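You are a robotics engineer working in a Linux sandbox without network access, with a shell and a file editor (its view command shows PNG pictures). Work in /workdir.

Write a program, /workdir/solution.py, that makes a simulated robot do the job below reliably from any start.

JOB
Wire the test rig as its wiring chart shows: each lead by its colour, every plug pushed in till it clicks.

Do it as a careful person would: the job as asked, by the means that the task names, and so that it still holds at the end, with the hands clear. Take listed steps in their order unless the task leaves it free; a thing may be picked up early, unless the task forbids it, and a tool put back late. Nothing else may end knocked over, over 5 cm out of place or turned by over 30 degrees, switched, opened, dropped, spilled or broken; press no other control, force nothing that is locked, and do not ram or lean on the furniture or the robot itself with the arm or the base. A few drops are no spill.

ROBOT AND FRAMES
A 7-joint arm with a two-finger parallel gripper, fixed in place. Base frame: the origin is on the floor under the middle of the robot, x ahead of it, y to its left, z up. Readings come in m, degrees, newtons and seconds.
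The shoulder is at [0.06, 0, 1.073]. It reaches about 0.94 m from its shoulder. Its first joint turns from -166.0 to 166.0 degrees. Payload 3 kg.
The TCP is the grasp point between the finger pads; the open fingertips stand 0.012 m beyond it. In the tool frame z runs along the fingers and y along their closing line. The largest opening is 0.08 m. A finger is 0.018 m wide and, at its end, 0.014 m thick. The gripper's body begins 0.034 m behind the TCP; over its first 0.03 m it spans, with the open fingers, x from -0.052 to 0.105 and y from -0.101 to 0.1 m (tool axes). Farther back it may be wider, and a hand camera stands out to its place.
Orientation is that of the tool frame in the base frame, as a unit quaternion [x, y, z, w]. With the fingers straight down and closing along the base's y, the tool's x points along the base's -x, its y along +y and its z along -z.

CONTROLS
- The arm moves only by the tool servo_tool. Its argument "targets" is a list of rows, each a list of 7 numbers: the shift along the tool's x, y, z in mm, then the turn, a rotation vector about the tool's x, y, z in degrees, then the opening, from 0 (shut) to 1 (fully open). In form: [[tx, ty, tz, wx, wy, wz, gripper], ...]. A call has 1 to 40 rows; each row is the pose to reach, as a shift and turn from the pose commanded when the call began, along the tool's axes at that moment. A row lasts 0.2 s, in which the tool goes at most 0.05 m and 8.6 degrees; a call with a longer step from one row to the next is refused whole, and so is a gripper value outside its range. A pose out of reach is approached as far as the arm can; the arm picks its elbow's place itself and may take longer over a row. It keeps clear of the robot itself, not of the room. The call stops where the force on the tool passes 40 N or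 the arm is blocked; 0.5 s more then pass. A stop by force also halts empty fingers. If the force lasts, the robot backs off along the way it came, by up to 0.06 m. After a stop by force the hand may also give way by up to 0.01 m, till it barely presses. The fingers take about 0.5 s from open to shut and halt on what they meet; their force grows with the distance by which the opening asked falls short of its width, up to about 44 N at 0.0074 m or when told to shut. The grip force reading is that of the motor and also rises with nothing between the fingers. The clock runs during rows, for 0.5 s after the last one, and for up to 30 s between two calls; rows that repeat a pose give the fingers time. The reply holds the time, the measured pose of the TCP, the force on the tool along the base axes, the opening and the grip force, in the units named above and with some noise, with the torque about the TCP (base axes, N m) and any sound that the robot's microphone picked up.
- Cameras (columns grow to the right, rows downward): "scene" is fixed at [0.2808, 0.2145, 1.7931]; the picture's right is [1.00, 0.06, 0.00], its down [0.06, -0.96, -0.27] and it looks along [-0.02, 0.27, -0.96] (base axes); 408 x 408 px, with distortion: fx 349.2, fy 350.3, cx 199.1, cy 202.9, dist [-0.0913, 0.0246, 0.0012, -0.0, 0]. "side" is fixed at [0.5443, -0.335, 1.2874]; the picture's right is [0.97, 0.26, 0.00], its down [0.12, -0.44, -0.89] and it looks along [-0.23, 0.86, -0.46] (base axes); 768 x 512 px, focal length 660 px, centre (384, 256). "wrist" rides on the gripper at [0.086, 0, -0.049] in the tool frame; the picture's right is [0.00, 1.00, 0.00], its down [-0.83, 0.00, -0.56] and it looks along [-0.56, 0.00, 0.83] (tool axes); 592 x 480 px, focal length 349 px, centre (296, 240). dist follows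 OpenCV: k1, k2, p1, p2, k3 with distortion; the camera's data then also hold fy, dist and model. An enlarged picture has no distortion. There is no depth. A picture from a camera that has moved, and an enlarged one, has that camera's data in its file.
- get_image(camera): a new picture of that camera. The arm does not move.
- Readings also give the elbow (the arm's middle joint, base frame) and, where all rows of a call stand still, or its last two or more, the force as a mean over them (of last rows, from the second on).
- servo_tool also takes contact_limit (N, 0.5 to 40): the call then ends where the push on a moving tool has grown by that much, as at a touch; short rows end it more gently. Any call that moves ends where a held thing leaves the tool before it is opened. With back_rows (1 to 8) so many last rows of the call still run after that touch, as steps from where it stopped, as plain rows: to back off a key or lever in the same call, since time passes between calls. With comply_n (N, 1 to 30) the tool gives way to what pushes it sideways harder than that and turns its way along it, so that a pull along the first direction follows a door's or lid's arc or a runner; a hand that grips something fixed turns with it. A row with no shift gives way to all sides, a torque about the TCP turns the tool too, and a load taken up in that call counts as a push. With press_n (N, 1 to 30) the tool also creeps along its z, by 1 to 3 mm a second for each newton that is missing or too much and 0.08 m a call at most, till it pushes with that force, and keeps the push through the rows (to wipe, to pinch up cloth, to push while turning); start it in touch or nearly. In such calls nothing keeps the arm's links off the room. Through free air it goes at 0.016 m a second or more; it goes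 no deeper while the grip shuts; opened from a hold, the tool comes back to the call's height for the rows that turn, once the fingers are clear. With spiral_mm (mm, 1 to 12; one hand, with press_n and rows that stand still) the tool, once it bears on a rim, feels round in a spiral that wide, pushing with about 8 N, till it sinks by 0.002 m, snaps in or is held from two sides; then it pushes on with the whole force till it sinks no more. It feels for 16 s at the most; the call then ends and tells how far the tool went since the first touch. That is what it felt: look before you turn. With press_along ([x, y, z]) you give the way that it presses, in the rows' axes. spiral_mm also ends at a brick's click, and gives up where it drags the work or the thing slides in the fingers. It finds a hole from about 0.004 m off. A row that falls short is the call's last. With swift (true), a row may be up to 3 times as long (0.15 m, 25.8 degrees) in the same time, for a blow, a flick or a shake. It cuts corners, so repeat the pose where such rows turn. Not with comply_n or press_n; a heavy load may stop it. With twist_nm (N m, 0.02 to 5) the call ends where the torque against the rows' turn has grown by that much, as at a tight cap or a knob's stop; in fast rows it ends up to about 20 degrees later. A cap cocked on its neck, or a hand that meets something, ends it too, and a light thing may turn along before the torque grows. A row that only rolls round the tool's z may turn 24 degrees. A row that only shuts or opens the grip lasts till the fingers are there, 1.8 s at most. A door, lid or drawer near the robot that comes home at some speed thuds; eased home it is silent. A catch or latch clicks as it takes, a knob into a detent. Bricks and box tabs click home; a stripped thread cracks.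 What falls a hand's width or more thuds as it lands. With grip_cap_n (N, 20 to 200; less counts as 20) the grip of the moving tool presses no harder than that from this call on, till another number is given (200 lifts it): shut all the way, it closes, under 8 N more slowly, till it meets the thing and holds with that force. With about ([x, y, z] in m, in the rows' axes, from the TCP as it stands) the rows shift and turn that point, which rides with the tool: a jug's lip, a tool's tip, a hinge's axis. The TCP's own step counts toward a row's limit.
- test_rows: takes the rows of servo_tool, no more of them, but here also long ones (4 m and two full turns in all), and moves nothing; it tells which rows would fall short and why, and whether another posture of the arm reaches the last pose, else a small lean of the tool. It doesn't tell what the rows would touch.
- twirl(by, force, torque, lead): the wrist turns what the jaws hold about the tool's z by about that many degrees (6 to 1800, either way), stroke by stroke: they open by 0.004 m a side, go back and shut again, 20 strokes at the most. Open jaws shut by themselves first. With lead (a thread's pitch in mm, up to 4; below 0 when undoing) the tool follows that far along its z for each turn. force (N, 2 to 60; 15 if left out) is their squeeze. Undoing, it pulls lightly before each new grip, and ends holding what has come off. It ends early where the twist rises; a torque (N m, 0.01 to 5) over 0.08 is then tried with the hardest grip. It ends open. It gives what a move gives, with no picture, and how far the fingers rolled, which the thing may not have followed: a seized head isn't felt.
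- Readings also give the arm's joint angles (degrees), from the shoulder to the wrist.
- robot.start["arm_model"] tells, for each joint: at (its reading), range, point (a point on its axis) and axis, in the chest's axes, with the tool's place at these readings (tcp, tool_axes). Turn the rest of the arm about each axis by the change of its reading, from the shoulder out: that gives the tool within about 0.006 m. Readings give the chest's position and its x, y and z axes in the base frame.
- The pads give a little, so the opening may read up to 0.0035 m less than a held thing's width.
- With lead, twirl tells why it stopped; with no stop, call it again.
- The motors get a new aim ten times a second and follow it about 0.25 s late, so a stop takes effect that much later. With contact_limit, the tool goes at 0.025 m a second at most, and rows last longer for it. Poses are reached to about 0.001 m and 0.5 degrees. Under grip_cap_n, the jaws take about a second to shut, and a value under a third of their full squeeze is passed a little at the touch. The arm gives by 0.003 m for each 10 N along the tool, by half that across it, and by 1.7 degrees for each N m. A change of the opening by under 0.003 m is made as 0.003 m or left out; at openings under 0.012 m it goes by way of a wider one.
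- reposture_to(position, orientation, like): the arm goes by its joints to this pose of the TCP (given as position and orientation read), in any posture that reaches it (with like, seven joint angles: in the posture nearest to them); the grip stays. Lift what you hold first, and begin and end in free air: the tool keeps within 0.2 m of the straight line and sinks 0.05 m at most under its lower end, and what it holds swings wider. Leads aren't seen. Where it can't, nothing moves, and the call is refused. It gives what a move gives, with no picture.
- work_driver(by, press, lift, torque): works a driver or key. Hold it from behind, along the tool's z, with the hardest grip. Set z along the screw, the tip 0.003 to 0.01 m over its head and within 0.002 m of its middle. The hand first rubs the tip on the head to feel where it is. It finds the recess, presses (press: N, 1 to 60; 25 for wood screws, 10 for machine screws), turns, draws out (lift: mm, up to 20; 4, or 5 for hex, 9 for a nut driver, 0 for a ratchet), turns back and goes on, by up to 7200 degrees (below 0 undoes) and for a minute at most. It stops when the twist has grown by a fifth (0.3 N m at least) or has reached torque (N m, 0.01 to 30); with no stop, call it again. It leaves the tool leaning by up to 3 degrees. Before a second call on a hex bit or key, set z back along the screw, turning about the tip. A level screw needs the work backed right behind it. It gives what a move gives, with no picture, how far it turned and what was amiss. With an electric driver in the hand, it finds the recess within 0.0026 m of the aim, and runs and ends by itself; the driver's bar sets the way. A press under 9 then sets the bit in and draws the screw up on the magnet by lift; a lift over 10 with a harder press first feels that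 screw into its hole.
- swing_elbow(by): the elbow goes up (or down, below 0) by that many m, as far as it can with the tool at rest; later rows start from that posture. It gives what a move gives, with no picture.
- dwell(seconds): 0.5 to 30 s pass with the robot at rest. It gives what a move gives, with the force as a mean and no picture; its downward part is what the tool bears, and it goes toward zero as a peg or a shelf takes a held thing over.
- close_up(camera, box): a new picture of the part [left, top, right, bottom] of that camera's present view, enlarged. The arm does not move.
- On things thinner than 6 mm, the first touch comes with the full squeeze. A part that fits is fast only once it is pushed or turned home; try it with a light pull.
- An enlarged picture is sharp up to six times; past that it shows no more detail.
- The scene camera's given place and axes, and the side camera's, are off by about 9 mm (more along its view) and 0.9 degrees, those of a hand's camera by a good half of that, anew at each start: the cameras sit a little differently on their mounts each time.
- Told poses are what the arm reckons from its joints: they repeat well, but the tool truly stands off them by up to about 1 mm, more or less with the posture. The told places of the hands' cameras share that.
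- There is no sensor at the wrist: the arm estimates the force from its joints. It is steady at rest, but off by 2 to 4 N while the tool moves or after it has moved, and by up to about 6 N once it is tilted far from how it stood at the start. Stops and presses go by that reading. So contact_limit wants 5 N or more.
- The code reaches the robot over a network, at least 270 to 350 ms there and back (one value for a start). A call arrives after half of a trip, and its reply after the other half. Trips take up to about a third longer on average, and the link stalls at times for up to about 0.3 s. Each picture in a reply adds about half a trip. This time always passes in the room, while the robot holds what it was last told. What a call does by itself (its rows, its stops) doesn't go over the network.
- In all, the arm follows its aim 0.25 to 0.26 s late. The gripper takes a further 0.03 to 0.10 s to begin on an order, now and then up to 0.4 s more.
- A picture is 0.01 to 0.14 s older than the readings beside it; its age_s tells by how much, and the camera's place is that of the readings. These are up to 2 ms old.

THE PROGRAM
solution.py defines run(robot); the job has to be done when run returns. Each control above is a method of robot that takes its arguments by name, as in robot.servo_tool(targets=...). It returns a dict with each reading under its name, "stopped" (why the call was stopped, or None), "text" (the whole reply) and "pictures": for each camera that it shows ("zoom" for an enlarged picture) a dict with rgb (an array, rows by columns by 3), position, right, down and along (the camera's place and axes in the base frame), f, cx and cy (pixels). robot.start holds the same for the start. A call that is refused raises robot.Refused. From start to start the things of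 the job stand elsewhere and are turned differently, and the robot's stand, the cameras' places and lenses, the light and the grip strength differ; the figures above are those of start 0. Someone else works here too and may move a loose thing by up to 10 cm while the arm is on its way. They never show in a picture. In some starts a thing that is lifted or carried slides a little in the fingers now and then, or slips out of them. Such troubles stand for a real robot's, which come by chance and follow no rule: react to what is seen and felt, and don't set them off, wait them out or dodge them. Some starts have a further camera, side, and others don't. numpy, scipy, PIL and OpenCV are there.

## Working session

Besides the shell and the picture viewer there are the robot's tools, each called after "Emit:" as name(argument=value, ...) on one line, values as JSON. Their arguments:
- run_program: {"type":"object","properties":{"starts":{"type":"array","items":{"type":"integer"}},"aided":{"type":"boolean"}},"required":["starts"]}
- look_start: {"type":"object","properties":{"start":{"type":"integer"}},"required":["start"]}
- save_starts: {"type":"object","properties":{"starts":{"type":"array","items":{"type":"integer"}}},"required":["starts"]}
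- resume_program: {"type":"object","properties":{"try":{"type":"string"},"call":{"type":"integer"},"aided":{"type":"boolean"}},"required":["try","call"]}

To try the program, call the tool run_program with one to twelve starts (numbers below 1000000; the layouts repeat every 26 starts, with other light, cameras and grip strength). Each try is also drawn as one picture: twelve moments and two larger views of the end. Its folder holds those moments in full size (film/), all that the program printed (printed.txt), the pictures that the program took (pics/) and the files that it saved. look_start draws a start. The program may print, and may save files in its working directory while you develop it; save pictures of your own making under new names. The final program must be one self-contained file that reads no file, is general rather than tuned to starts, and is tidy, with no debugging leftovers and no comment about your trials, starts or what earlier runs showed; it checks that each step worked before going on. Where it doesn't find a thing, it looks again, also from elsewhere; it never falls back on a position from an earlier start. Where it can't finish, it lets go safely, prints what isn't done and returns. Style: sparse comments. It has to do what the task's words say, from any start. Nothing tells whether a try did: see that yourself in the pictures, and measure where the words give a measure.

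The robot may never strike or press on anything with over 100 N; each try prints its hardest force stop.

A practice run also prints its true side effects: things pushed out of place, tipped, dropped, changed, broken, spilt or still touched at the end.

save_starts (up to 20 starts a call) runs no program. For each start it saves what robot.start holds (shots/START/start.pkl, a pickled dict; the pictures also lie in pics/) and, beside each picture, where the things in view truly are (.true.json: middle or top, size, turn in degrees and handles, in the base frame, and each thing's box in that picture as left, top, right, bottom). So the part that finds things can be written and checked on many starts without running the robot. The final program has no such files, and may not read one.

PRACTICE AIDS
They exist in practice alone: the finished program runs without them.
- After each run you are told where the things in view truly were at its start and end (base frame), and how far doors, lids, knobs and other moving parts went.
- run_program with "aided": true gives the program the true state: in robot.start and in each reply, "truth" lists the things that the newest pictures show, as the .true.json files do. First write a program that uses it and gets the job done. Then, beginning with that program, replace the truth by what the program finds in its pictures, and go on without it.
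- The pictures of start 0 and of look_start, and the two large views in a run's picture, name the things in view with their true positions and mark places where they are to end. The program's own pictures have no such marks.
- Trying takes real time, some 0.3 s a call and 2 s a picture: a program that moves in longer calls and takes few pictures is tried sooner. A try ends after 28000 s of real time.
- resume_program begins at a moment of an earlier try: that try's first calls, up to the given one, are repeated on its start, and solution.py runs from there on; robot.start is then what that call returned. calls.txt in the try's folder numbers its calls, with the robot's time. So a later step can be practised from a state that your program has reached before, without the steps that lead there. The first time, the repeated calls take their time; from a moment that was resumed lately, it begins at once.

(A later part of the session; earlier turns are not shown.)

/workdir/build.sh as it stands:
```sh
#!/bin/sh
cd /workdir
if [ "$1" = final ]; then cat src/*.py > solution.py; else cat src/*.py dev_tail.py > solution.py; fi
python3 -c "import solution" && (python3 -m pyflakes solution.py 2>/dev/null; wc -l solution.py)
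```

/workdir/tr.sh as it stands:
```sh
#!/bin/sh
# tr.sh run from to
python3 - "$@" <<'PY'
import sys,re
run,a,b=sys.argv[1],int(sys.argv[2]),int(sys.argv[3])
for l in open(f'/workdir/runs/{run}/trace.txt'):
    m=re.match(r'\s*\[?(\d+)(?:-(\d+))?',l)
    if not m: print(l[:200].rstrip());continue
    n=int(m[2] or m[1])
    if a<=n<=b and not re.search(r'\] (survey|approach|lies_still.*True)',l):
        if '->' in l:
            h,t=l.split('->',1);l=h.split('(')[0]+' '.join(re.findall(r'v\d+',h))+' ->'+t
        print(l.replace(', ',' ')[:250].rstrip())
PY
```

Emit:
run_program(starts=[432,433,434,435,436,438,440,441,450,437,429,456])

```text
start 432: the program ran to its end; ended at 1282 s after 549 calls; force stops 0; side effects: none; picture: runs/035_start432/film.png
truly, at the start (base frame, m): blue lead middle [-0.004, 0.691, 0.743]; blue plug middle [0.059, 0.77, 0.746], turned -54.0 degrees; blue plug middle [0.09, 0.728, 0.746], turned -54.0 degrees; yellow lead middle [0.078, 0.599, 0.743]; yellow plug middle [0.156, 0.667, 0.746], turned -64.0 degrees; yellow plug middle [0.179, 0.62, 0.746], turned -64.0 degrees; white lead middle [0.211, 0.503, 0.746]; white plug middle [0.255, 0.567, 0.747], turned 157.0 degrees; white plug middle [0.298, 0.568, 0.746], turned 121.0 degrees; green lead middle [0.281, 0.434, 0.743]; green plug middle [0.374, 0.469, 0.746], turned -86.0 degrees; green plug middle [0.381, 0.417, 0.746], turned -83.0 degrees; orange lead middle [0.451, 0.31, 0.743]; orange plug middle [0.456, 0.41, 0.746], turned -17.0 degrees; orange plug middle [0.505, 0.395, 0.746], turned -17.0 degrees; red lead middle [0.425, 0.269, 0.744]
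truly, at the end (base frame, m): blue lead middle [0.14, 0.691, 0.764]; blue plug middle [0.16, 0.802, 0.782], turned -46.0 degrees; blue plug middle [0.251, 0.712, 0.782], turned -45.0 degrees; yellow lead middle [0.18, 0.651, 0.762]; yellow plug middle [0.207, 0.759, 0.782], turned -46.0 degrees; yellow plug middle [0.289, 0.677, 0.782], turned -45.0 degrees; white lead middle [0.32, 0.516, 0.765]; white plug middle [0.445, 0.521, 0.782], turned 135.0 degrees; white plug middle [0.326, 0.64, 0.782], turned 135.0 degrees; green lead middle [0.364, 0.474, 0.764]; green plug middle [0.361, 0.602, 0.782], turned -45.0 degrees; green plug middle [0.489, 0.474, 0.782], turned -45.0 degrees; orange lead middle [0.404, 0.438, 0.767]; orange plug middle [0.398, 0.565, 0.782], turned -45.0 degrees; orange plug middle [0.534, 0.429, 0.782], turned -45.0 degrees; red lead middle [0.526, 0.303, 0.762]
seated 12 tows {} fails cpu 107 real 1270

start 433: the program ran to its end; ended at 1145 s after 500 calls; force stops 0; side effects: none; picture: runs/035_start433/film.png
truly, at the start (base frame, m): blue lead middle [-0.004, 0.718, 0.743]; blue plug middle [0.074, 0.782, 0.746], turned -66.0 degrees; blue plug middle [0.095, 0.734, 0.746], turned -66.0 degrees; yellow lead middle [0.12, 0.599, 0.743]; yellow plug middle [0.168, 0.69, 0.746], turned -43.0 degrees; yellow plug middle [0.207, 0.655, 0.746], turned -43.0 degrees; white lead middle [0.245, 0.509, 0.743]; white plug middle [0.249, 0.612, 0.746], turned -17.0 degrees; white plug middle [0.299, 0.596, 0.746], turned -17.0 degrees; green lead middle [0.337, 0.432, 0.743]; green plug middle [0.392, 0.517, 0.746], turned -48.0 degrees; green plug middle [0.427, 0.478, 0.746], turned -48.0 degrees; orange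 lead middle [0.424, 0.344, 0.743]; orange plug middle [0.469, 0.435, 0.746], turned -41.0 degrees; orange plug middle [0.508, 0.4, 0.746], turned -41.0 degrees; red lead middle [0.405, 0.208, 0.742]
truly, at the end (base frame, m): blue lead middle [0.14, 0.691, 0.763]; blue plug middle [0.16, 0.802, 0.782], turned -46.0 degrees; blue plug middle [0.251, 0.712, 0.782], turned -45.0 degrees; yellow lead middle [0.18, 0.65, 0.762]; yellow plug middle [0.207, 0.759, 0.782], turned -45.0 degrees; yellow plug middle [0.289, 0.677, 0.782], turned -45.0 degrees; white lead middle [0.32, 0.516, 0.762]; white plug middle [0.326, 0.64, 0.782], turned -45.0 degrees; white plug middle [0.445, 0.521, 0.782], turned -45.0 degrees; green lead middle [0.363, 0.476, 0.761]; green plug middle [0.361, 0.601, 0.782], turned -45.0 degrees; green plug middle [0.488, 0.474, 0.782], turned -45.0 degrees; orange lead middle [0.403, 0.439, 0.766]; orange plug middle [0.398, 0.565, 0.782], turned -45.0 degrees; orange plug middle [0.534, 0.429, 0.782], turned -45.0 degrees; red lead middle [0.526, 0.303, 0.762]
seated 12 tows {} fails cpu 90 real 1153

start 434: the program ran to its end; ended at 1205 s after 513 calls; force stops 0; side effects: none; picture: runs/035_start434/film.png
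truly, at the start (base frame, m): blue lead middle [0.03, 0.677, 0.743]; blue plug middle [0.084, 0.762, 0.746], turned -48.0 degrees; blue plug middle [0.119, 0.723, 0.746], turned -48.0 degrees; yellow lead middle [0.119, 0.546, 0.743]; yellow plug middle [0.163, 0.639, 0.746], turned -40.0 degrees; yellow plug middle [0.203, 0.606, 0.746], turned -40.0 degrees; white lead middle [0.277, 0.477, 0.744]; white plug middle [0.284, 0.578, 0.746], turned -17.0 degrees; white plug middle [0.331, 0.566, 0.747], turned -20.0 degrees; green lead middle [0.341, 0.43, 0.744]; green plug middle [0.373, 0.522, 0.746], turned -36.0 degrees; green plug middle [0.416, 0.499, 0.746], turned -32.0 degrees; orange lead middle [0.409, 0.299, 0.743]; orange plug middle [0.459, 0.386, 0.746], turned -45.0 degrees; orange plug middle [0.496, 0.35, 0.746], turned -45.0 degrees; red lead middle [0.442, 0.169, 0.742]
truly, at the end (base frame, m): blue lead middle [0.139, 0.691, 0.763]; blue plug middle [0.16, 0.802, 0.782], turned -46.0 degrees; blue plug middle [0.251, 0.712, 0.782], turned -46.0 degrees; yellow lead middle [0.18, 0.65, 0.762]; yellow plug middle [0.207, 0.759, 0.782], turned -45.0 degrees; yellow plug middle [0.289, 0.677, 0.782], turned -46.0 degrees; white lead middle [0.321, 0.516, 0.76]; white plug middle [0.326, 0.64, 0.782], turned -45.0 degrees; white plug middle [0.445, 0.521, 0.782], turned -45.0 degrees; green lead middle [0.363, 0.476, 0.762]; green plug middle [0.361, 0.602, 0.782], turned -45.0 degrees; green plug middle [0.488, 0.474, 0.782], turned -45.0 degrees; orange lead middle [0.405, 0.435, 0.764]; orange plug middle [0.398, 0.565, 0.782], turned -45.0 degrees; orange plug middle [0.534, 0.429, 0.782], turned -45.0 degrees; red lead middle [0.526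, 0.303, 0.762]
seated 12 tows {} fails cpu 101 real 1228

start 435: the program ran to its end; ended at 1164 s after 511 calls; force stops 0; side effects: none; picture: runs/035_start435/film.png
truly, at the start (base frame, m): blue lead middle [-0.029, 0.627, 0.741]; blue plug middle [0.051, 0.689, 0.746], turned -67.0 degrees; blue plug middle [0.071, 0.641, 0.746], turned -67.0 degrees; yellow lead middle [0.137, 0.632, 0.743]; yellow plug middle [0.169, 0.73, 0.746], turned -32.0 degrees; yellow plug middle [0.213, 0.703, 0.746], turned -32.0 degrees; white lead middle [0.268, 0.455, 0.743]; white plug middle [0.268, 0.557, 0.746], turned -15.0 degrees; white plug middle [0.318, 0.544, 0.746], turned -15.0 degrees; green lead middle [0.354, 0.35, 0.743]; green plug middle [0.355, 0.45, 0.746], turned -17.0 degrees; green plug middle [0.406, 0.436, 0.746], turned -15.0 degrees; orange lead middle [0.355, 0.279, 0.746]; orange plug middle [0.435, 0.351, 0.747], turned -55.0 degrees; orange plug middle [0.43, 0.322, 0.746], turned -45.0 degrees; red lead middle [0.418, 0.234, 0.743]
truly, at the end (base frame, m): blue lead middle [0.14, 0.691, 0.763]; blue plug middle [0.16, 0.802, 0.782], turned -45.0 degrees; blue plug middle [0.251, 0.712, 0.782], turned -45.0 degrees; yellow lead middle [0.18, 0.65, 0.761]; yellow plug middle [0.207, 0.759, 0.782], turned -45.0 degrees; yellow plug middle [0.289, 0.677, 0.782], turned -45.0 degrees; white lead middle [0.321, 0.516, 0.76]; white plug middle [0.326, 0.64, 0.782], turned -45.0 degrees; white plug middle [0.445, 0.521, 0.782], turned -45.0 degrees; green lead middle [0.364, 0.474, 0.763]; green plug middle [0.361, 0.601, 0.782], turned -45.0 degrees; green plug middle [0.489, 0.474, 0.782], turned -45.0 degrees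; orange lead middle [0.404, 0.436, 0.765]; orange plug middle [0.398, 0.565, 0.782], turned -45.0 degrees; orange plug middle [0.534, 0.429, 0.782], turned -45.0 degrees; red lead middle [0.526, 0.303, 0.762]
seated 12 tows {} fails cpu 94 real 1219

start 436: the program ran to its end; ended at 1173 s after 497 calls; force stops 0; side effects: none; picture: runs/035_start436/film.png
truly, at the start (base frame, m): blue lead middle [0.031, 0.657, 0.743]; blue plug middle [0.057, 0.755, 0.746], turned -30.0 degrees; blue plug middle [0.102, 0.729, 0.746], turned -30.0 degrees; yellow lead middle [0.112, 0.586, 0.743]; yellow plug middle [0.184, 0.66, 0.746], turned -59.0 degrees; yellow plug middle [0.211, 0.615, 0.746], turned -59.0 degrees; white lead middle [0.231, 0.477, 0.743]; white plug middle [0.247, 0.578, 0.746], turned -24.0 degrees; white plug middle [0.295, 0.558, 0.746], turned -24.0 degrees; green lead middle [0.34, 0.421, 0.743]; green plug middle [0.411, 0.492, 0.746], turned -60.0 degrees; green plug middle [0.437, 0.447, 0.746], turned -60.0 degrees; orange lead middle [0.36, 0.299, 0.743]; orange plug middle [0.422, 0.379, 0.746], turned -53.0 degrees; orange plug middle [0.454, 0.337, 0.746], turned -53.0 degrees; red lead middle [0.536, 0.229, 0.743]
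truly, at the end (base frame, m): blue lead middle [0.14, 0.69, 0.764]; blue plug middle [0.16, 0.802, 0.782], turned -45.0 degrees; blue plug middle [0.251, 0.712, 0.782], turned -45.0 degrees; yellow lead middle [0.18, 0.65, 0.762]; yellow plug middle [0.207, 0.759, 0.782], turned -45.0 degrees; yellow plug middle [0.289, 0.677, 0.782], turned -45.0 degrees; white lead middle [0.319, 0.517, 0.762]; white plug middle [0.326, 0.64, 0.782], turned -45.0 degrees; white plug middle [0.445, 0.521, 0.782], turned -45.0 degrees; green lead middle [0.378, 0.467, 0.762]; green plug middle [0.361, 0.601, 0.782], turned -45.0 degrees; green plug middle [0.489, 0.474, 0.782], turned -45.0 degrees; orange lead middle [0.4, 0.442, 0.763]; orange plug middle [0.398, 0.565, 0.782], turned -45.0 degrees; orange plug middle [0.534, 0.429, 0.782], turned -45.0 degrees; red lead middle [0.526, 0.302, 0.762]
seated 12 tows {} fails cpu 87 real 1173

start 438: the program ran to its end; ended at 1247 s after 557 calls; force stops 0; side effects: none; picture: runs/035_start438/film.png
truly, at the start (base frame, m): blue lead middle [0.48, 0.624, 0.743]; blue plug middle [0.577, 0.652, 0.746], turned -89.0 degrees; blue plug middle [0.578, 0.6, 0.746], turned -89.0 degrees; yellow lead middle [0.478, 0.482, 0.743]; yellow plug middle [0.581, 0.483, 0.746], turned -104.0 degrees; yellow plug middle [0.568, 0.433, 0.746], turned -104.0 degrees; white lead middle [0.492, 0.387, 0.743]; white plug middle [0.592, 0.364, 0.746], turned -118.0 degrees; white plug middle [0.568, 0.318, 0.746], turned -118.0 degrees; green lead middle [0.463, 0.195, 0.743]; green plug middle [0.55, 0.245, 0.746], turned -75.0 degrees; green plug middle [0.563, 0.195, 0.746], turned -75.0 degrees; orange lead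 middle [0.486, 0.046, 0.743]; orange plug middle [0.577, 0.09, 0.746], turned -79.0 degrees; orange plug middle [0.587, 0.038, 0.746], turned -79.0 degrees; red lead middle [0.492, -0.066, 0.743]
truly, at the end (base frame, m): blue lead middle [0.538, 0.541, 0.764]; blue plug middle [0.631, 0.604, 0.782], turned -91.0 degrees; blue plug middle [0.631, 0.476, 0.782], turned -91.0 degrees; yellow lead middle [0.537, 0.483, 0.762]; yellow plug middle [0.633, 0.54, 0.782], turned -91.0 degrees; yellow plug middle [0.633, 0.424, 0.782], turned -90.0 degrees; white lead middle [0.541, 0.29, 0.764]; white plug middle [0.633, 0.372, 0.782], turned -90.0 degrees; white plug middle [0.633, 0.204, 0.782], turned -90.0 degrees; green lead middle [0.543, 0.23, 0.76]; green plug middle [0.631, 0.32, 0.782], turned -90.0 degrees; green plug middle [0.631, 0.14, 0.782], turned -90.0 degrees; orange lead middle [0.545, 0.172, 0.764]; orange plug middle [0.631, 0.268, 0.782], turned -90.0 degrees; orange plug middle [0.631, 0.076, 0.782], turned -90.0 degrees; red lead middle [0.536, -0.008, 0.762]
seated 12 tows {} fails cpu 107 real 1297

start 440: the program ran to its end; ended at 1158 s after 512 calls; force stops 0; side effects: none; picture: runs/035_start440/film.png
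truly, at the start (base frame, m): blue lead middle [-0.004, 0.529, 0.741]; blue plug middle [0.051, 0.614, 0.746], turned -47.0 degrees; blue plug middle [0.086, 0.575, 0.746], turned -47.0 degrees; yellow lead middle [0.126, 0.492, 0.743]; yellow plug middle [0.19, 0.573, 0.746], turned -53.0 degrees; yellow plug middle [0.221, 0.531, 0.746], turned -53.0 degrees; white lead middle [0.185, 0.417, 0.743]; white plug middle [0.255, 0.493, 0.746], turned -57.0 degrees; white plug middle [0.283, 0.449, 0.746], turned -57.0 degrees; green lead middle [0.343, 0.333, 0.743]; green plug middle [0.359, 0.433, 0.746], turned -25.0 degrees; green plug middle [0.406, 0.411, 0.746], turned -25.0 degrees; orange lead middle [0.37, 0.276, 0.744]; orange plug middle [0.427, 0.358, 0.747], turned -51.0 degrees; orange plug middle [0.462, 0.319, 0.746], turned -50.0 degrees; red lead middle [0.474, 0.22, 0.743]
truly, at the end (base frame, m): blue lead middle [0.139, 0.621, 0.763]; blue plug middle [0.16, 0.732, 0.782], turned -45.0 degrees; blue plug middle [0.251, 0.641, 0.782], turned -45.0 degrees; yellow lead middle [0.18, 0.58, 0.761]; yellow plug middle [0.207, 0.688, 0.782], turned -45.0 degrees; yellow plug middle [0.289, 0.606, 0.782], turned -46.0 degrees; white lead middle [0.319, 0.446, 0.764]; white plug middle [0.326, 0.569, 0.782], turned -45.0 degrees; white plug middle [0.445, 0.45, 0.782], turned -45.0 degrees; green lead middle [0.364, 0.405, 0.76]; green plug middle [0.361, 0.531, 0.782], turned -45.0 degrees; green plug middle [0.488, 0.404, 0.782], turned -45.0 degrees; orange lead middle [0.405, 0.365, 0.763]; orange plug middle [0.398, 0.494, 0.782], turned -45.0 degrees; orange plug middle [0.534, 0.358, 0.782], turned -45.0 degrees; red lead middle [0.526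, 0.232, 0.762]
seated 12 tows {} fails cpu 92 real 1202

start 441: the program ran to its end; ended at 1239 s after 536 calls; force stops 0; side effects: none; picture: runs/035_start441/film.png
truly, at the start (base frame, m): blue lead middle [0.479, 0.586, 0.743]; blue plug middle [0.577, 0.565, 0.746], turned -117.0 degrees; blue plug middle [0.554, 0.518, 0.746], turned -117.0 degrees; yellow lead middle [0.401, 0.395, 0.743]; yellow plug middle [0.502, 0.418, 0.746], turned -92.0 degrees; yellow plug middle [0.5, 0.366, 0.746], turned -92.0 degrees; white lead middle [0.435, 0.289, 0.743]; white plug middle [0.537, 0.301, 0.746], turned -98.0 degrees; white plug middle [0.53, 0.25, 0.746], turned -98.0 degrees; green lead middle [0.43, 0.138, 0.743]; green plug middle [0.52, 0.182, 0.746], turned -79.0 degrees; green plug middle [0.53, 0.131, 0.746], turned -79.0 degrees; orange lead middle [0.485, 0.047, 0.743]; orange plug middle [0.576, 0.09, 0.746], turned -80.0 degrees; orange plug middle [0.585, 0.038, 0.746], turned -80.0 degrees; red lead middle [0.474, -0.062, 0.743]
truly, at the end (base frame, m): blue lead middle [0.538, 0.49, 0.761]; blue plug middle [0.631, 0.554, 0.782], turned -91.0 degrees; blue plug middle [0.631, 0.426, 0.782], turned -90.0 degrees; yellow lead middle [0.537, 0.427, 0.763]; yellow plug middle [0.633, 0.49, 0.782], turned -91.0 degrees; yellow plug middle [0.633, 0.374, 0.782], turned -90.0 degrees; white lead middle [0.541, 0.242, 0.762]; white plug middle [0.633, 0.322, 0.782], turned -90.0 degrees; white plug middle [0.633, 0.154, 0.782], turned -90.0 degrees; green lead middle [0.543, 0.18, 0.76]; green plug middle [0.631, 0.27, 0.782], turned -90.0 degrees; green plug middle [0.631, 0.09, 0.782], turned -91.0 degrees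; orange lead middle [0.548, 0.13, 0.767]; orange plug middle [0.631, 0.218, 0.782], turned -90.0 degrees; orange plug middle [0.631, 0.026, 0.782], turned -90.0 degrees; red lead middle [0.536, -0.057, 0.762]
seated 12 tows {} fails cpu 100 real 1284

start 450: the program ran to its end; ended at 1202 s after 524 calls; force stops 0; side effects: none; picture: runs/035_start450/film.png
truly, at the start (base frame, m): blue lead middle [0.553, 0.418, 0.743]; blue plug middle [0.651, 0.441, 0.746], turned -92.0 degrees; blue plug middle [0.649, 0.389, 0.746], turned -92.0 degrees; yellow lead middle [0.506, 0.262, 0.743]; yellow plug middle [0.592, 0.318, 0.746], turned -72.0 degrees; yellow plug middle [0.608, 0.269, 0.746], turned -71.0 degrees; white lead middle [0.491, 0.154, 0.744]; white plug middle [0.593, 0.184, 0.746], turned -87.0 degrees; white plug middle [0.589, 0.127, 0.747], turned -92.0 degrees; green lead middle [0.545, 0.086, 0.743]; green plug middle [0.646, 0.077, 0.746], turned -111.0 degrees; green plug middle [0.628, 0.027, 0.746], turned -111.0 degrees; orange lead middle [0.545, -0.009, 0.743]; orange plug middle [0.644, -0.027, 0.746], turned -115.0 degrees; orange plug middle [0.622, -0.074, 0.746], turned -115.0 degrees; red lead middle [0.424, -0.171, 0.741]
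truly, at the end (base frame, m): blue lead middle [0.588, 0.39, 0.761]; blue plug middle [0.681, 0.454, 0.782], turned -90.0 degrees; blue plug middle [0.681, 0.326, 0.782], turned -90.0 degrees; yellow lead middle [0.588, 0.331, 0.764]; yellow plug middle [0.683, 0.39, 0.782], turned -90.0 degrees; yellow plug middle [0.683, 0.274, 0.782], turned -90.0 degrees; white lead middle [0.591, 0.14, 0.762]; white plug middle [0.683, 0.222, 0.782], turned -90.0 degrees; white plug middle [0.683, 0.054, 0.782], turned -90.0 degrees; green lead middle [0.597, 0.064, 0.762]; green plug middle [0.681, 0.17, 0.782], turned -90.0 degrees; green plug middle [0.681, -0.01, 0.782], turned -90.0 degrees; orange lead middle [0.596, 0.03, 0.763]; orange plug middle [0.681, 0.118, 0.782], turned -90.0 degrees; orange plug middle [0.681, -0.074, 0.782], turned -90.0 degrees; red lead middle [0.586, -0.158, 0.763]
seated 12 tows {} fails w7@336 cpu 101 real 1234

start 437: the program ran to its end; ended at 1521 s after 657 calls; force stops 0; side effects: none; picture: runs/035_start437/film.png
truly, at the start (base frame, m): blue lead middle [0.464, 0.508, 0.744]; blue plug middle [0.547, 0.567, 0.746], turned -70.0 degrees; blue plug middle [0.563, 0.518, 0.747], turned -70.0 degrees; yellow lead middle [0.532, 0.527, 0.75]; yellow plug middle [0.586, 0.469, 0.748], turned 63.0 degrees; yellow plug middle [0.576, 0.432, 0.747], turned 13.0 degrees; white lead middle [0.493, 0.276, 0.744]; white plug middle [0.569, 0.345, 0.746], turned -62.0 degrees; white plug middle [0.593, 0.299, 0.746], turned -62.0 degrees; green lead middle [0.439, 0.249, 0.743]; green plug middle [0.538, 0.228, 0.747], turned -117.0 degrees; green plug middle [0.514, 0.182, 0.746], turned -117.0 degrees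; orange lead middle [0.466, 0.077, 0.743]; orange plug middle [0.567, 0.083, 0.746], turned -102.0 degrees; orange plug middle [0.556, 0.032, 0.746], turned -102.0 degrees; red lead middle [0.483, -0.135, 0.743]
truly, at the end (base frame, m): blue lead middle [0.537, 0.489, 0.763]; blue plug middle [0.631, 0.554, 0.782], turned -90.0 degrees; blue plug middle [0.631, 0.426, 0.782], turned -90.0 degrees; yellow lead middle [0.539, 0.43, 0.766]; yellow plug middle [0.633, 0.374, 0.782], turned 90.0 degrees; yellow plug middle [0.633, 0.49, 0.782], turned 90.0 degrees; white lead middle [0.542, 0.235, 0.76]; white plug middle [0.633, 0.322, 0.782], turned -90.0 degrees; white plug middle [0.633, 0.154, 0.782], turned -90.0 degrees; green lead middle [0.544, 0.18, 0.765]; green plug middle [0.631, 0.27, 0.782], turned -90.0 degrees; green plug middle [0.631, 0.09, 0.782], turned -90.0 degrees; orange lead middle [0.544, 0.122, 0.763]; orange plug middle [0.631, 0.218, 0.782], turned -90.0 degrees; orange plug middle [0.631, 0.026, 0.782], turned -90.0 degrees; red lead middle [0.536, -0.058, 0.762]
seated 12 tows {} fails b2@313 y3@372 cpu 169 real 1671

start 429: the program ran to its end; ended at 1391 s after 596 calls; force stops 0; side effects: none; picture: runs/035_start429/film.png
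truly, at the start (base frame, m): blue lead middle [0.385, 0.468, 0.743]; blue plug middle [0.486, 0.487, 0.746], turned -94.0 degrees; blue plug middle [0.479, 0.433, 0.747], turned -95.0 degrees; yellow lead middle [0.475, 0.425, 0.743]; yellow plug middle [0.576, 0.443, 0.746], turned -95.0 degrees; yellow plug middle [0.572, 0.391, 0.746], turned -95.0 degrees; white lead middle [0.477, 0.279, 0.743]; white plug middle [0.56, 0.34, 0.746], turned -68.0 degrees; white plug middle [0.579, 0.292, 0.746], turned -68.0 degrees; green lead middle [0.491, 0.179, 0.744]; green plug middle [0.581, 0.223, 0.746], turned -78.0 degrees; green plug middle [0.592, 0.172, 0.746], turned -81.0 degrees; orange lead middle [0.497, 0.096, 0.744]; orange plug middle [0.597, 0.095, 0.747], turned -107.0 degrees; orange plug middle [0.585, 0.043, 0.746], turned -105.0 degrees; red lead middle [0.441, -0.06, 0.743]
truly, at the end (base frame, m): blue lead middle [0.537, 0.49, 0.764]; blue plug middle [0.631, 0.554, 0.782], turned -90.0 degrees; blue plug middle [0.631, 0.426, 0.782], turned -90.0 degrees; yellow lead middle [0.537, 0.433, 0.762]; yellow plug middle [0.633, 0.49, 0.782], turned -90.0 degrees; yellow plug middle [0.633, 0.374, 0.782], turned -90.0 degrees; white lead middle [0.541, 0.238, 0.762]; white plug middle [0.633, 0.322, 0.782], turned -90.0 degrees; white plug middle [0.633, 0.154, 0.782], turned -90.0 degrees; green lead middle [0.543, 0.179, 0.765]; green plug middle [0.631, 0.27, 0.782], turned -90.0 degrees; green plug middle [0.631, 0.09, 0.782], turned -90.0 degrees; orange lead middle [0.545, 0.122, 0.761]; orange plug middle [0.631, 0.218, 0.782], turned -90.0 degrees; orange plug middle [0.631, 0.026, 0.782], turned -90.0 degrees; red lead middle [0.536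, -0.058, 0.762]
seated 12 tows {} fails cpu 114 real 1388

start 456: the program ran to its end; ended at 1309 s after 559 calls; force stops 0; side effects: none; picture: runs/035_start456/film.png
truly, at the start (base frame, m): blue lead middle [0.119, 0.632, 0.743]; blue plug middle [0.14, 0.731, 0.746], turned -27.0 degrees; blue plug middle [0.186, 0.707, 0.746], turned -27.0 degrees; yellow lead middle [0.154, 0.45, 0.742]; yellow plug middle [0.225, 0.525, 0.747], turned -59.0 degrees; yellow plug middle [0.253, 0.48, 0.746], turned -58.0 degrees; white lead middle [0.222, 0.533, 0.743]; white plug middle [0.309, 0.588, 0.746], turned -73.0 degrees; white plug middle [0.324, 0.538, 0.746], turned -73.0 degrees; green lead middle [0.362, 0.305, 0.743]; green plug middle [0.39, 0.418, 0.746], turned -20.0 degrees; green plug middle [0.426, 0.362, 0.746], turned -26.0 degrees; orange lead middle [0.474, 0.285, 0.743]; orange plug middle [0.52, 0.371, 0.746], turned -44.0 degrees; orange plug middle [0.563, 0.339, 0.746], turned -44.0 degrees; red lead middle [0.513, 0.156, 0.743]
truly, at the end (base frame, m): blue lead middle [0.175, 0.656, 0.761]; blue plug middle [0.196, 0.767, 0.782], turned -45.0 degrees; blue plug middle [0.286, 0.676, 0.782], turned -45.0 degrees; yellow lead middle [0.238, 0.682, 0.777]; yellow plug middle [0.243, 0.723, 0.782], turned 135.0 degrees; yellow plug middle [0.325, 0.641, 0.782], turned -45.0 degrees; white lead middle [0.356, 0.481, 0.761]; white plug middle [0.361, 0.604, 0.782], turned -45.0 degrees; white plug middle [0.48, 0.486, 0.782], turned -45.0 degrees; green lead middle [0.399, 0.44, 0.76]; green plug middle [0.397, 0.566, 0.782], turned -45.0 degrees; green plug middle [0.524, 0.439, 0.782], turned -45.0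 degrees; orange lead middle [0.44, 0.4, 0.765]; orange plug middle [0.433, 0.529, 0.782], turned -45.0 degrees; orange plug middle [0.569, 0.394, 0.782], turned -45.0 degrees; red lead middle [0.561, 0.267, 0.762]
seated 12 tows {} fails cpu 111 real 1424
```

```bash
cd /workdir && grep -hE "^ +[0-9]+ t" runs/03[125]_*/trace.txt | sed -E 's/^ +[0-9]+ t[0-9]+ ([a-z_]+) .* w [0-9.]+ */\1 | /; s/row [0-9]+/row/' | grep -vE '\| *$' | cut -c1-90 | sort | uniq -c | sort -rn | head -20; for r in runs/03[125]_*; do grep -hE "\] (carry|insert|push_home|lies_still|take) .*-> False" $r/trace.txt | sed -E "s/^\[([0-9]+).*\] ([a-z_]+) \(.*/${r#runs/} \2/"; done | sort | uniq -c
```

```text
    408 press | snap 
     68 feel_table | stopped in row: the force on the tool changed b
     12 take | stopped in row: the force on the tool changed by
      8 connect | stopped in row: the force on the tool changed by
      6 let_go | stopped in row: the force on the tool changed by
      2 press | stopped in row: it sank and bears again, or is h
      2 insert | stopped in row: the force on the tool changed by
      1 connect | stopped in row: the force on the tool changed b
      1 carry | stopped in row: the force on the tool changed by
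      2 031_start359 take
      1 031_start385 take
      5 031_start403 lies_still
     11 032_start424 take
      1 035_start437 take
      1 035_start438 push_home
      1 035_start450 take
      1 035_start456 push_home
```

```bash
cd /workdir && rm -rf src_bak4 && cp -r src src_bak4 && ./build.sh final && grep -nE "print\(|open\(|pickle|truth|#" solution.py | cut -c1-170; python3 - <<'E'
import ast,re
src=open('/workdir/solution.py').read();t=ast.parse(src)
names=[n.name for n in ast.walk(t) if isinstance(n,(ast.FunctionDef,ast.ClassDef))]+[x.id for n in t.body if isinstance(n,ast.Assign) for x in ast.walk(n.targets[0]) if isinstance(x,ast.Name)]
print('unused:',[n for n in names if len(re.findall(r'\b'+n+r'\b',src))<2])
print('triple blanks:',len(re.findall(r'\n\n\n\n',src)))
E
```

```text
1489 solution.py
19:# The rig as it is built: sockets, outline, and the coloured parts on its top.
26:# Leads by colour: hue in degrees; its spread and the saturations from doubtful to sure; length of the pin.
34:# The arm, and the hand in the tool's frame.
136:# ---------------------------------------------------------------- rig and chart
267:    while len(corners) > 4:  # drop the side that adds the least area when its neighbours are drawn on
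296:        row = 88 + np.diff(beside).argmax() + 4  # the wire's stub begins under the drawn module
302:# ---------------------------------------------------------------- plugs on the table
307:    place: np.ndarray  # middle of the body
582:# ---------------------------------------------------------------- the plug in the hand
680:# ---------------------------------------------------------------- grasps
689:LEAST_SLANT, MOST_SLANT = -5, 28  # of the hand to a plug that it is to push in
699:    tow_to: tuple = None  # (place, yaw) of the hand, where the grasp only serves to draw the plug clear
898:# ---------------------------------------------------------------- arm
1065:# ---------------------------------------------------------------- the job
1067:RING_VIEWS = ((0.09, 0.22, 35, 15), (0.13, 0.2, -15, 18), (0.30, 0.2, 0, -10),  # x, distance, yaw, tilt
1072:FREE_HEIGHT = 0.2  # no lead that hangs between two sockets reaches so high
1073:PATIENCE = 5  # failed goes at a lead before the others have their turn
1086:        self.failures = Counter()  # by colour and by socket
1087:        self.tows = Counter()  # in a row, by socket
1090:        self.entry = None  # where the fingers last went down among the leads
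1466:            self.inspect(ALL_SOCKETS, press_all=True)  # a tug on a lead can ease its plug out without a sound
1483:        print("Not done: the rig wasn't found;", job.undone())
1488:        print(f"Not done: {reason};", job.undone())
unused: []
triple blanks: 0
```

```bash
cd /workdir && for r in 035_start438 035_start456; do n=$(grep -E "push_home .*False" runs/$r/trace.txt | sed -E 's/^\[([0-9]+).*/\1/'); echo $r; ./tr.sh $r $((n-3)) $((n+14)) | cut -c1-140; done
```

```text
035_start438
   274 t621 carry [400.8 -63.7 48.6] F [-1.4 0.5 0.0] w 12.0
[272-274] carry  -> True
[275-275] fit_held v66 -> <white [400.5 -50.8 37.3] yaw -0.0 pitch -2.9 s 0.40>
[275-275] ring_shift v66 -> ([0.2 0.0 0.0] 0.79916835)
   276 t626 insert [401.4 -45.5 53.1] F [-0.7 -0.5 -1.2] w 12.0
   277 t629 insert [400.6 -36.6 52.7] F [-1.4 -1.0 -1.2] w 12.0
   278 t631 press [400.4 -33.0 52.7] F [-0.4 -10.5 -0.3] w 12.0
   279 t633 press [400.3 -33.0 52.8] F [0.6 -18.9 -0.6] w 12.0
   280 t635 press [400.1 -32.9 52.7] F [1.5 -25.4 0.4] w 12.0
   281 t637 press [400.1 -32.7 52.4] F [1.8 -29.6 1.0] w 12.0
   282 t639 nudge [400.0 -32.2 51.7] F [2.1 -32.6 1.4] w 12.0
[277-282] push_home  -> False
   283 t643 nudge [400.6 -49.1 52.9] F [0.3 0.9 -1.2] w 12.0
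   284 t644 draw_out [400.1 -63.7 47.4] F [-0.1 0.3 -1.4] w 12.0
[282-284] draw_out  -> True
[285-285] fit_held v67 -> <white [399.9 -53.3 39.3] yaw -0.2 pitch 5.3 s 0.47>
[285-285] ring_shift v67 -> ([0.3 0.0 0.3] 0.7729732)
   286 t649 insert [401.1 -41.9 51.3] F [-0.8 0.6 -0.5] w 12.0
   287 t651 insert [400.7 -32.3 51.4] F [-0.5 -0.7 -0.2] w 11.8
   288 t653 press [400.4 -22.6 50.2] F [-0.2 -4.5 -1.9] w 11.8
   289 t655 press [400.4 -17.7 50.3] F [0.8 -14.2 0.0] w 11.8 snap
   290 t657 press [400.4 -17.7 50.3] F [1.1 -23.1 1.0] w 11.8
[287-290] push_home  -> True
[274-290] insert  -> True
[260-290] connect  -> True
   291 t660 let_go [400.4 -17.7 50.3] F [-1.0 -0.6 0.2] w 21.9
035_start456
   96 t231 carry [399.9 -63.3 49.0] F [-1.5 -0.1 -0.4] w 12.1
[94-96] carry  -> True
[97-97] fit_held v26 -> <white [399.3 -57.8 40.5] yaw 0.3 pitch -6.1 s 0.40>
[97-97] ring_shift v26 -> ([0.0 0.0 0.2] 0.71948665)
   98 t236 insert [400.7 -37.6 50.4] F [-0.6 0.5 0.4] w 12.1
   99 t238 insert [400.6 -34.3 50.2] F [0.4 0.6 -0.4] w 12.1  stopped in row 8: the force on the tool changed by
   100 t245 press [399.3 -27.1 46.7] F [0.6 -8.1 1.2] w 12.1  stopped in row 6: it sank and bears again or is h
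   101 t247 press [399.3 -26.9 46.8] F [-0.3 -12.9 4.0] w 12.1
   102 t249 press [399.3 -26.8 46.8] F [0.5 -18.9 5.7] w 12.1
   103 t251 press [399.3 -26.6 46.9] F [0.4 -25.0 7.4] w 12.1
   104 t253 press [399.3 -26.5 47.0] F [0.1 -29.8 8.7] w 12.1
   105 t255 nudge [399.3 -26.5 47.0] F [-0.0 -32.5 9.5] w 12.1
[99-105] push_home  -> False
   106 t258 nudge [399.0 -42.2 46.3] F [-1.1 -0.4 0.4] w 12.1
   107 t260 draw_out [400.1 -64.3 46.3] F [1.1 0.1 1.2] w 12.1
[105-107] draw_out  -> True
[108-108] fit_held v27 -> <white [400.5 -57.6 39.9] yaw -0.3 pitch 5.4 s 0.42>
[108-108] ring_shift v27 -> ([-0.0 0.0 0.1] 0.65811527)
   109 t265 insert [399.9 -38.4 49.3] F [-0.8 -0.6 0.3] w 12.1
   110 t268 insert [399.8 -29.7 49.3] F [0.4 -2.3 0.6] w 12.1
   111 t270 press [400.0 -24.0 49.3] F [-0.4 -8.6 1.7] w 12.1
   112 t272 press [400.0 -20.5 49.3] F [-0.5 -15.6 4.3] w 12.1 snap
   113 t274 press [399.9 -19.1 49.5] F [0.4 -22.6 6.3] w 12.1
[110-113] push_home  -> True
[96-113] insert  -> True
[82-113] connect  -> True
```

```bash
cd /workdir && ./build.sh final && tail -14 solution.py && md5sum solution.py
```

```text
1489 solution.py
            return "no lead is plugged in"
        return "open sockets, from the left: " + ", ".join(f"{k + 1} ({self.chart[k]})" for k in self.open_sockets())


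def run(robot):
    job = Job(robot)
    if not job.spot_rig():
        print("Not done: the rig wasn't found;", job.undone())
        return
    try:
        job.wire()
    except (Unfinished, robot.Refused) as reason:
        print(f"Not done: {reason};", job.undone())
    job.withdraw()
2fe9f362c13ad067f87cc3a66fadc167  solution.py
```

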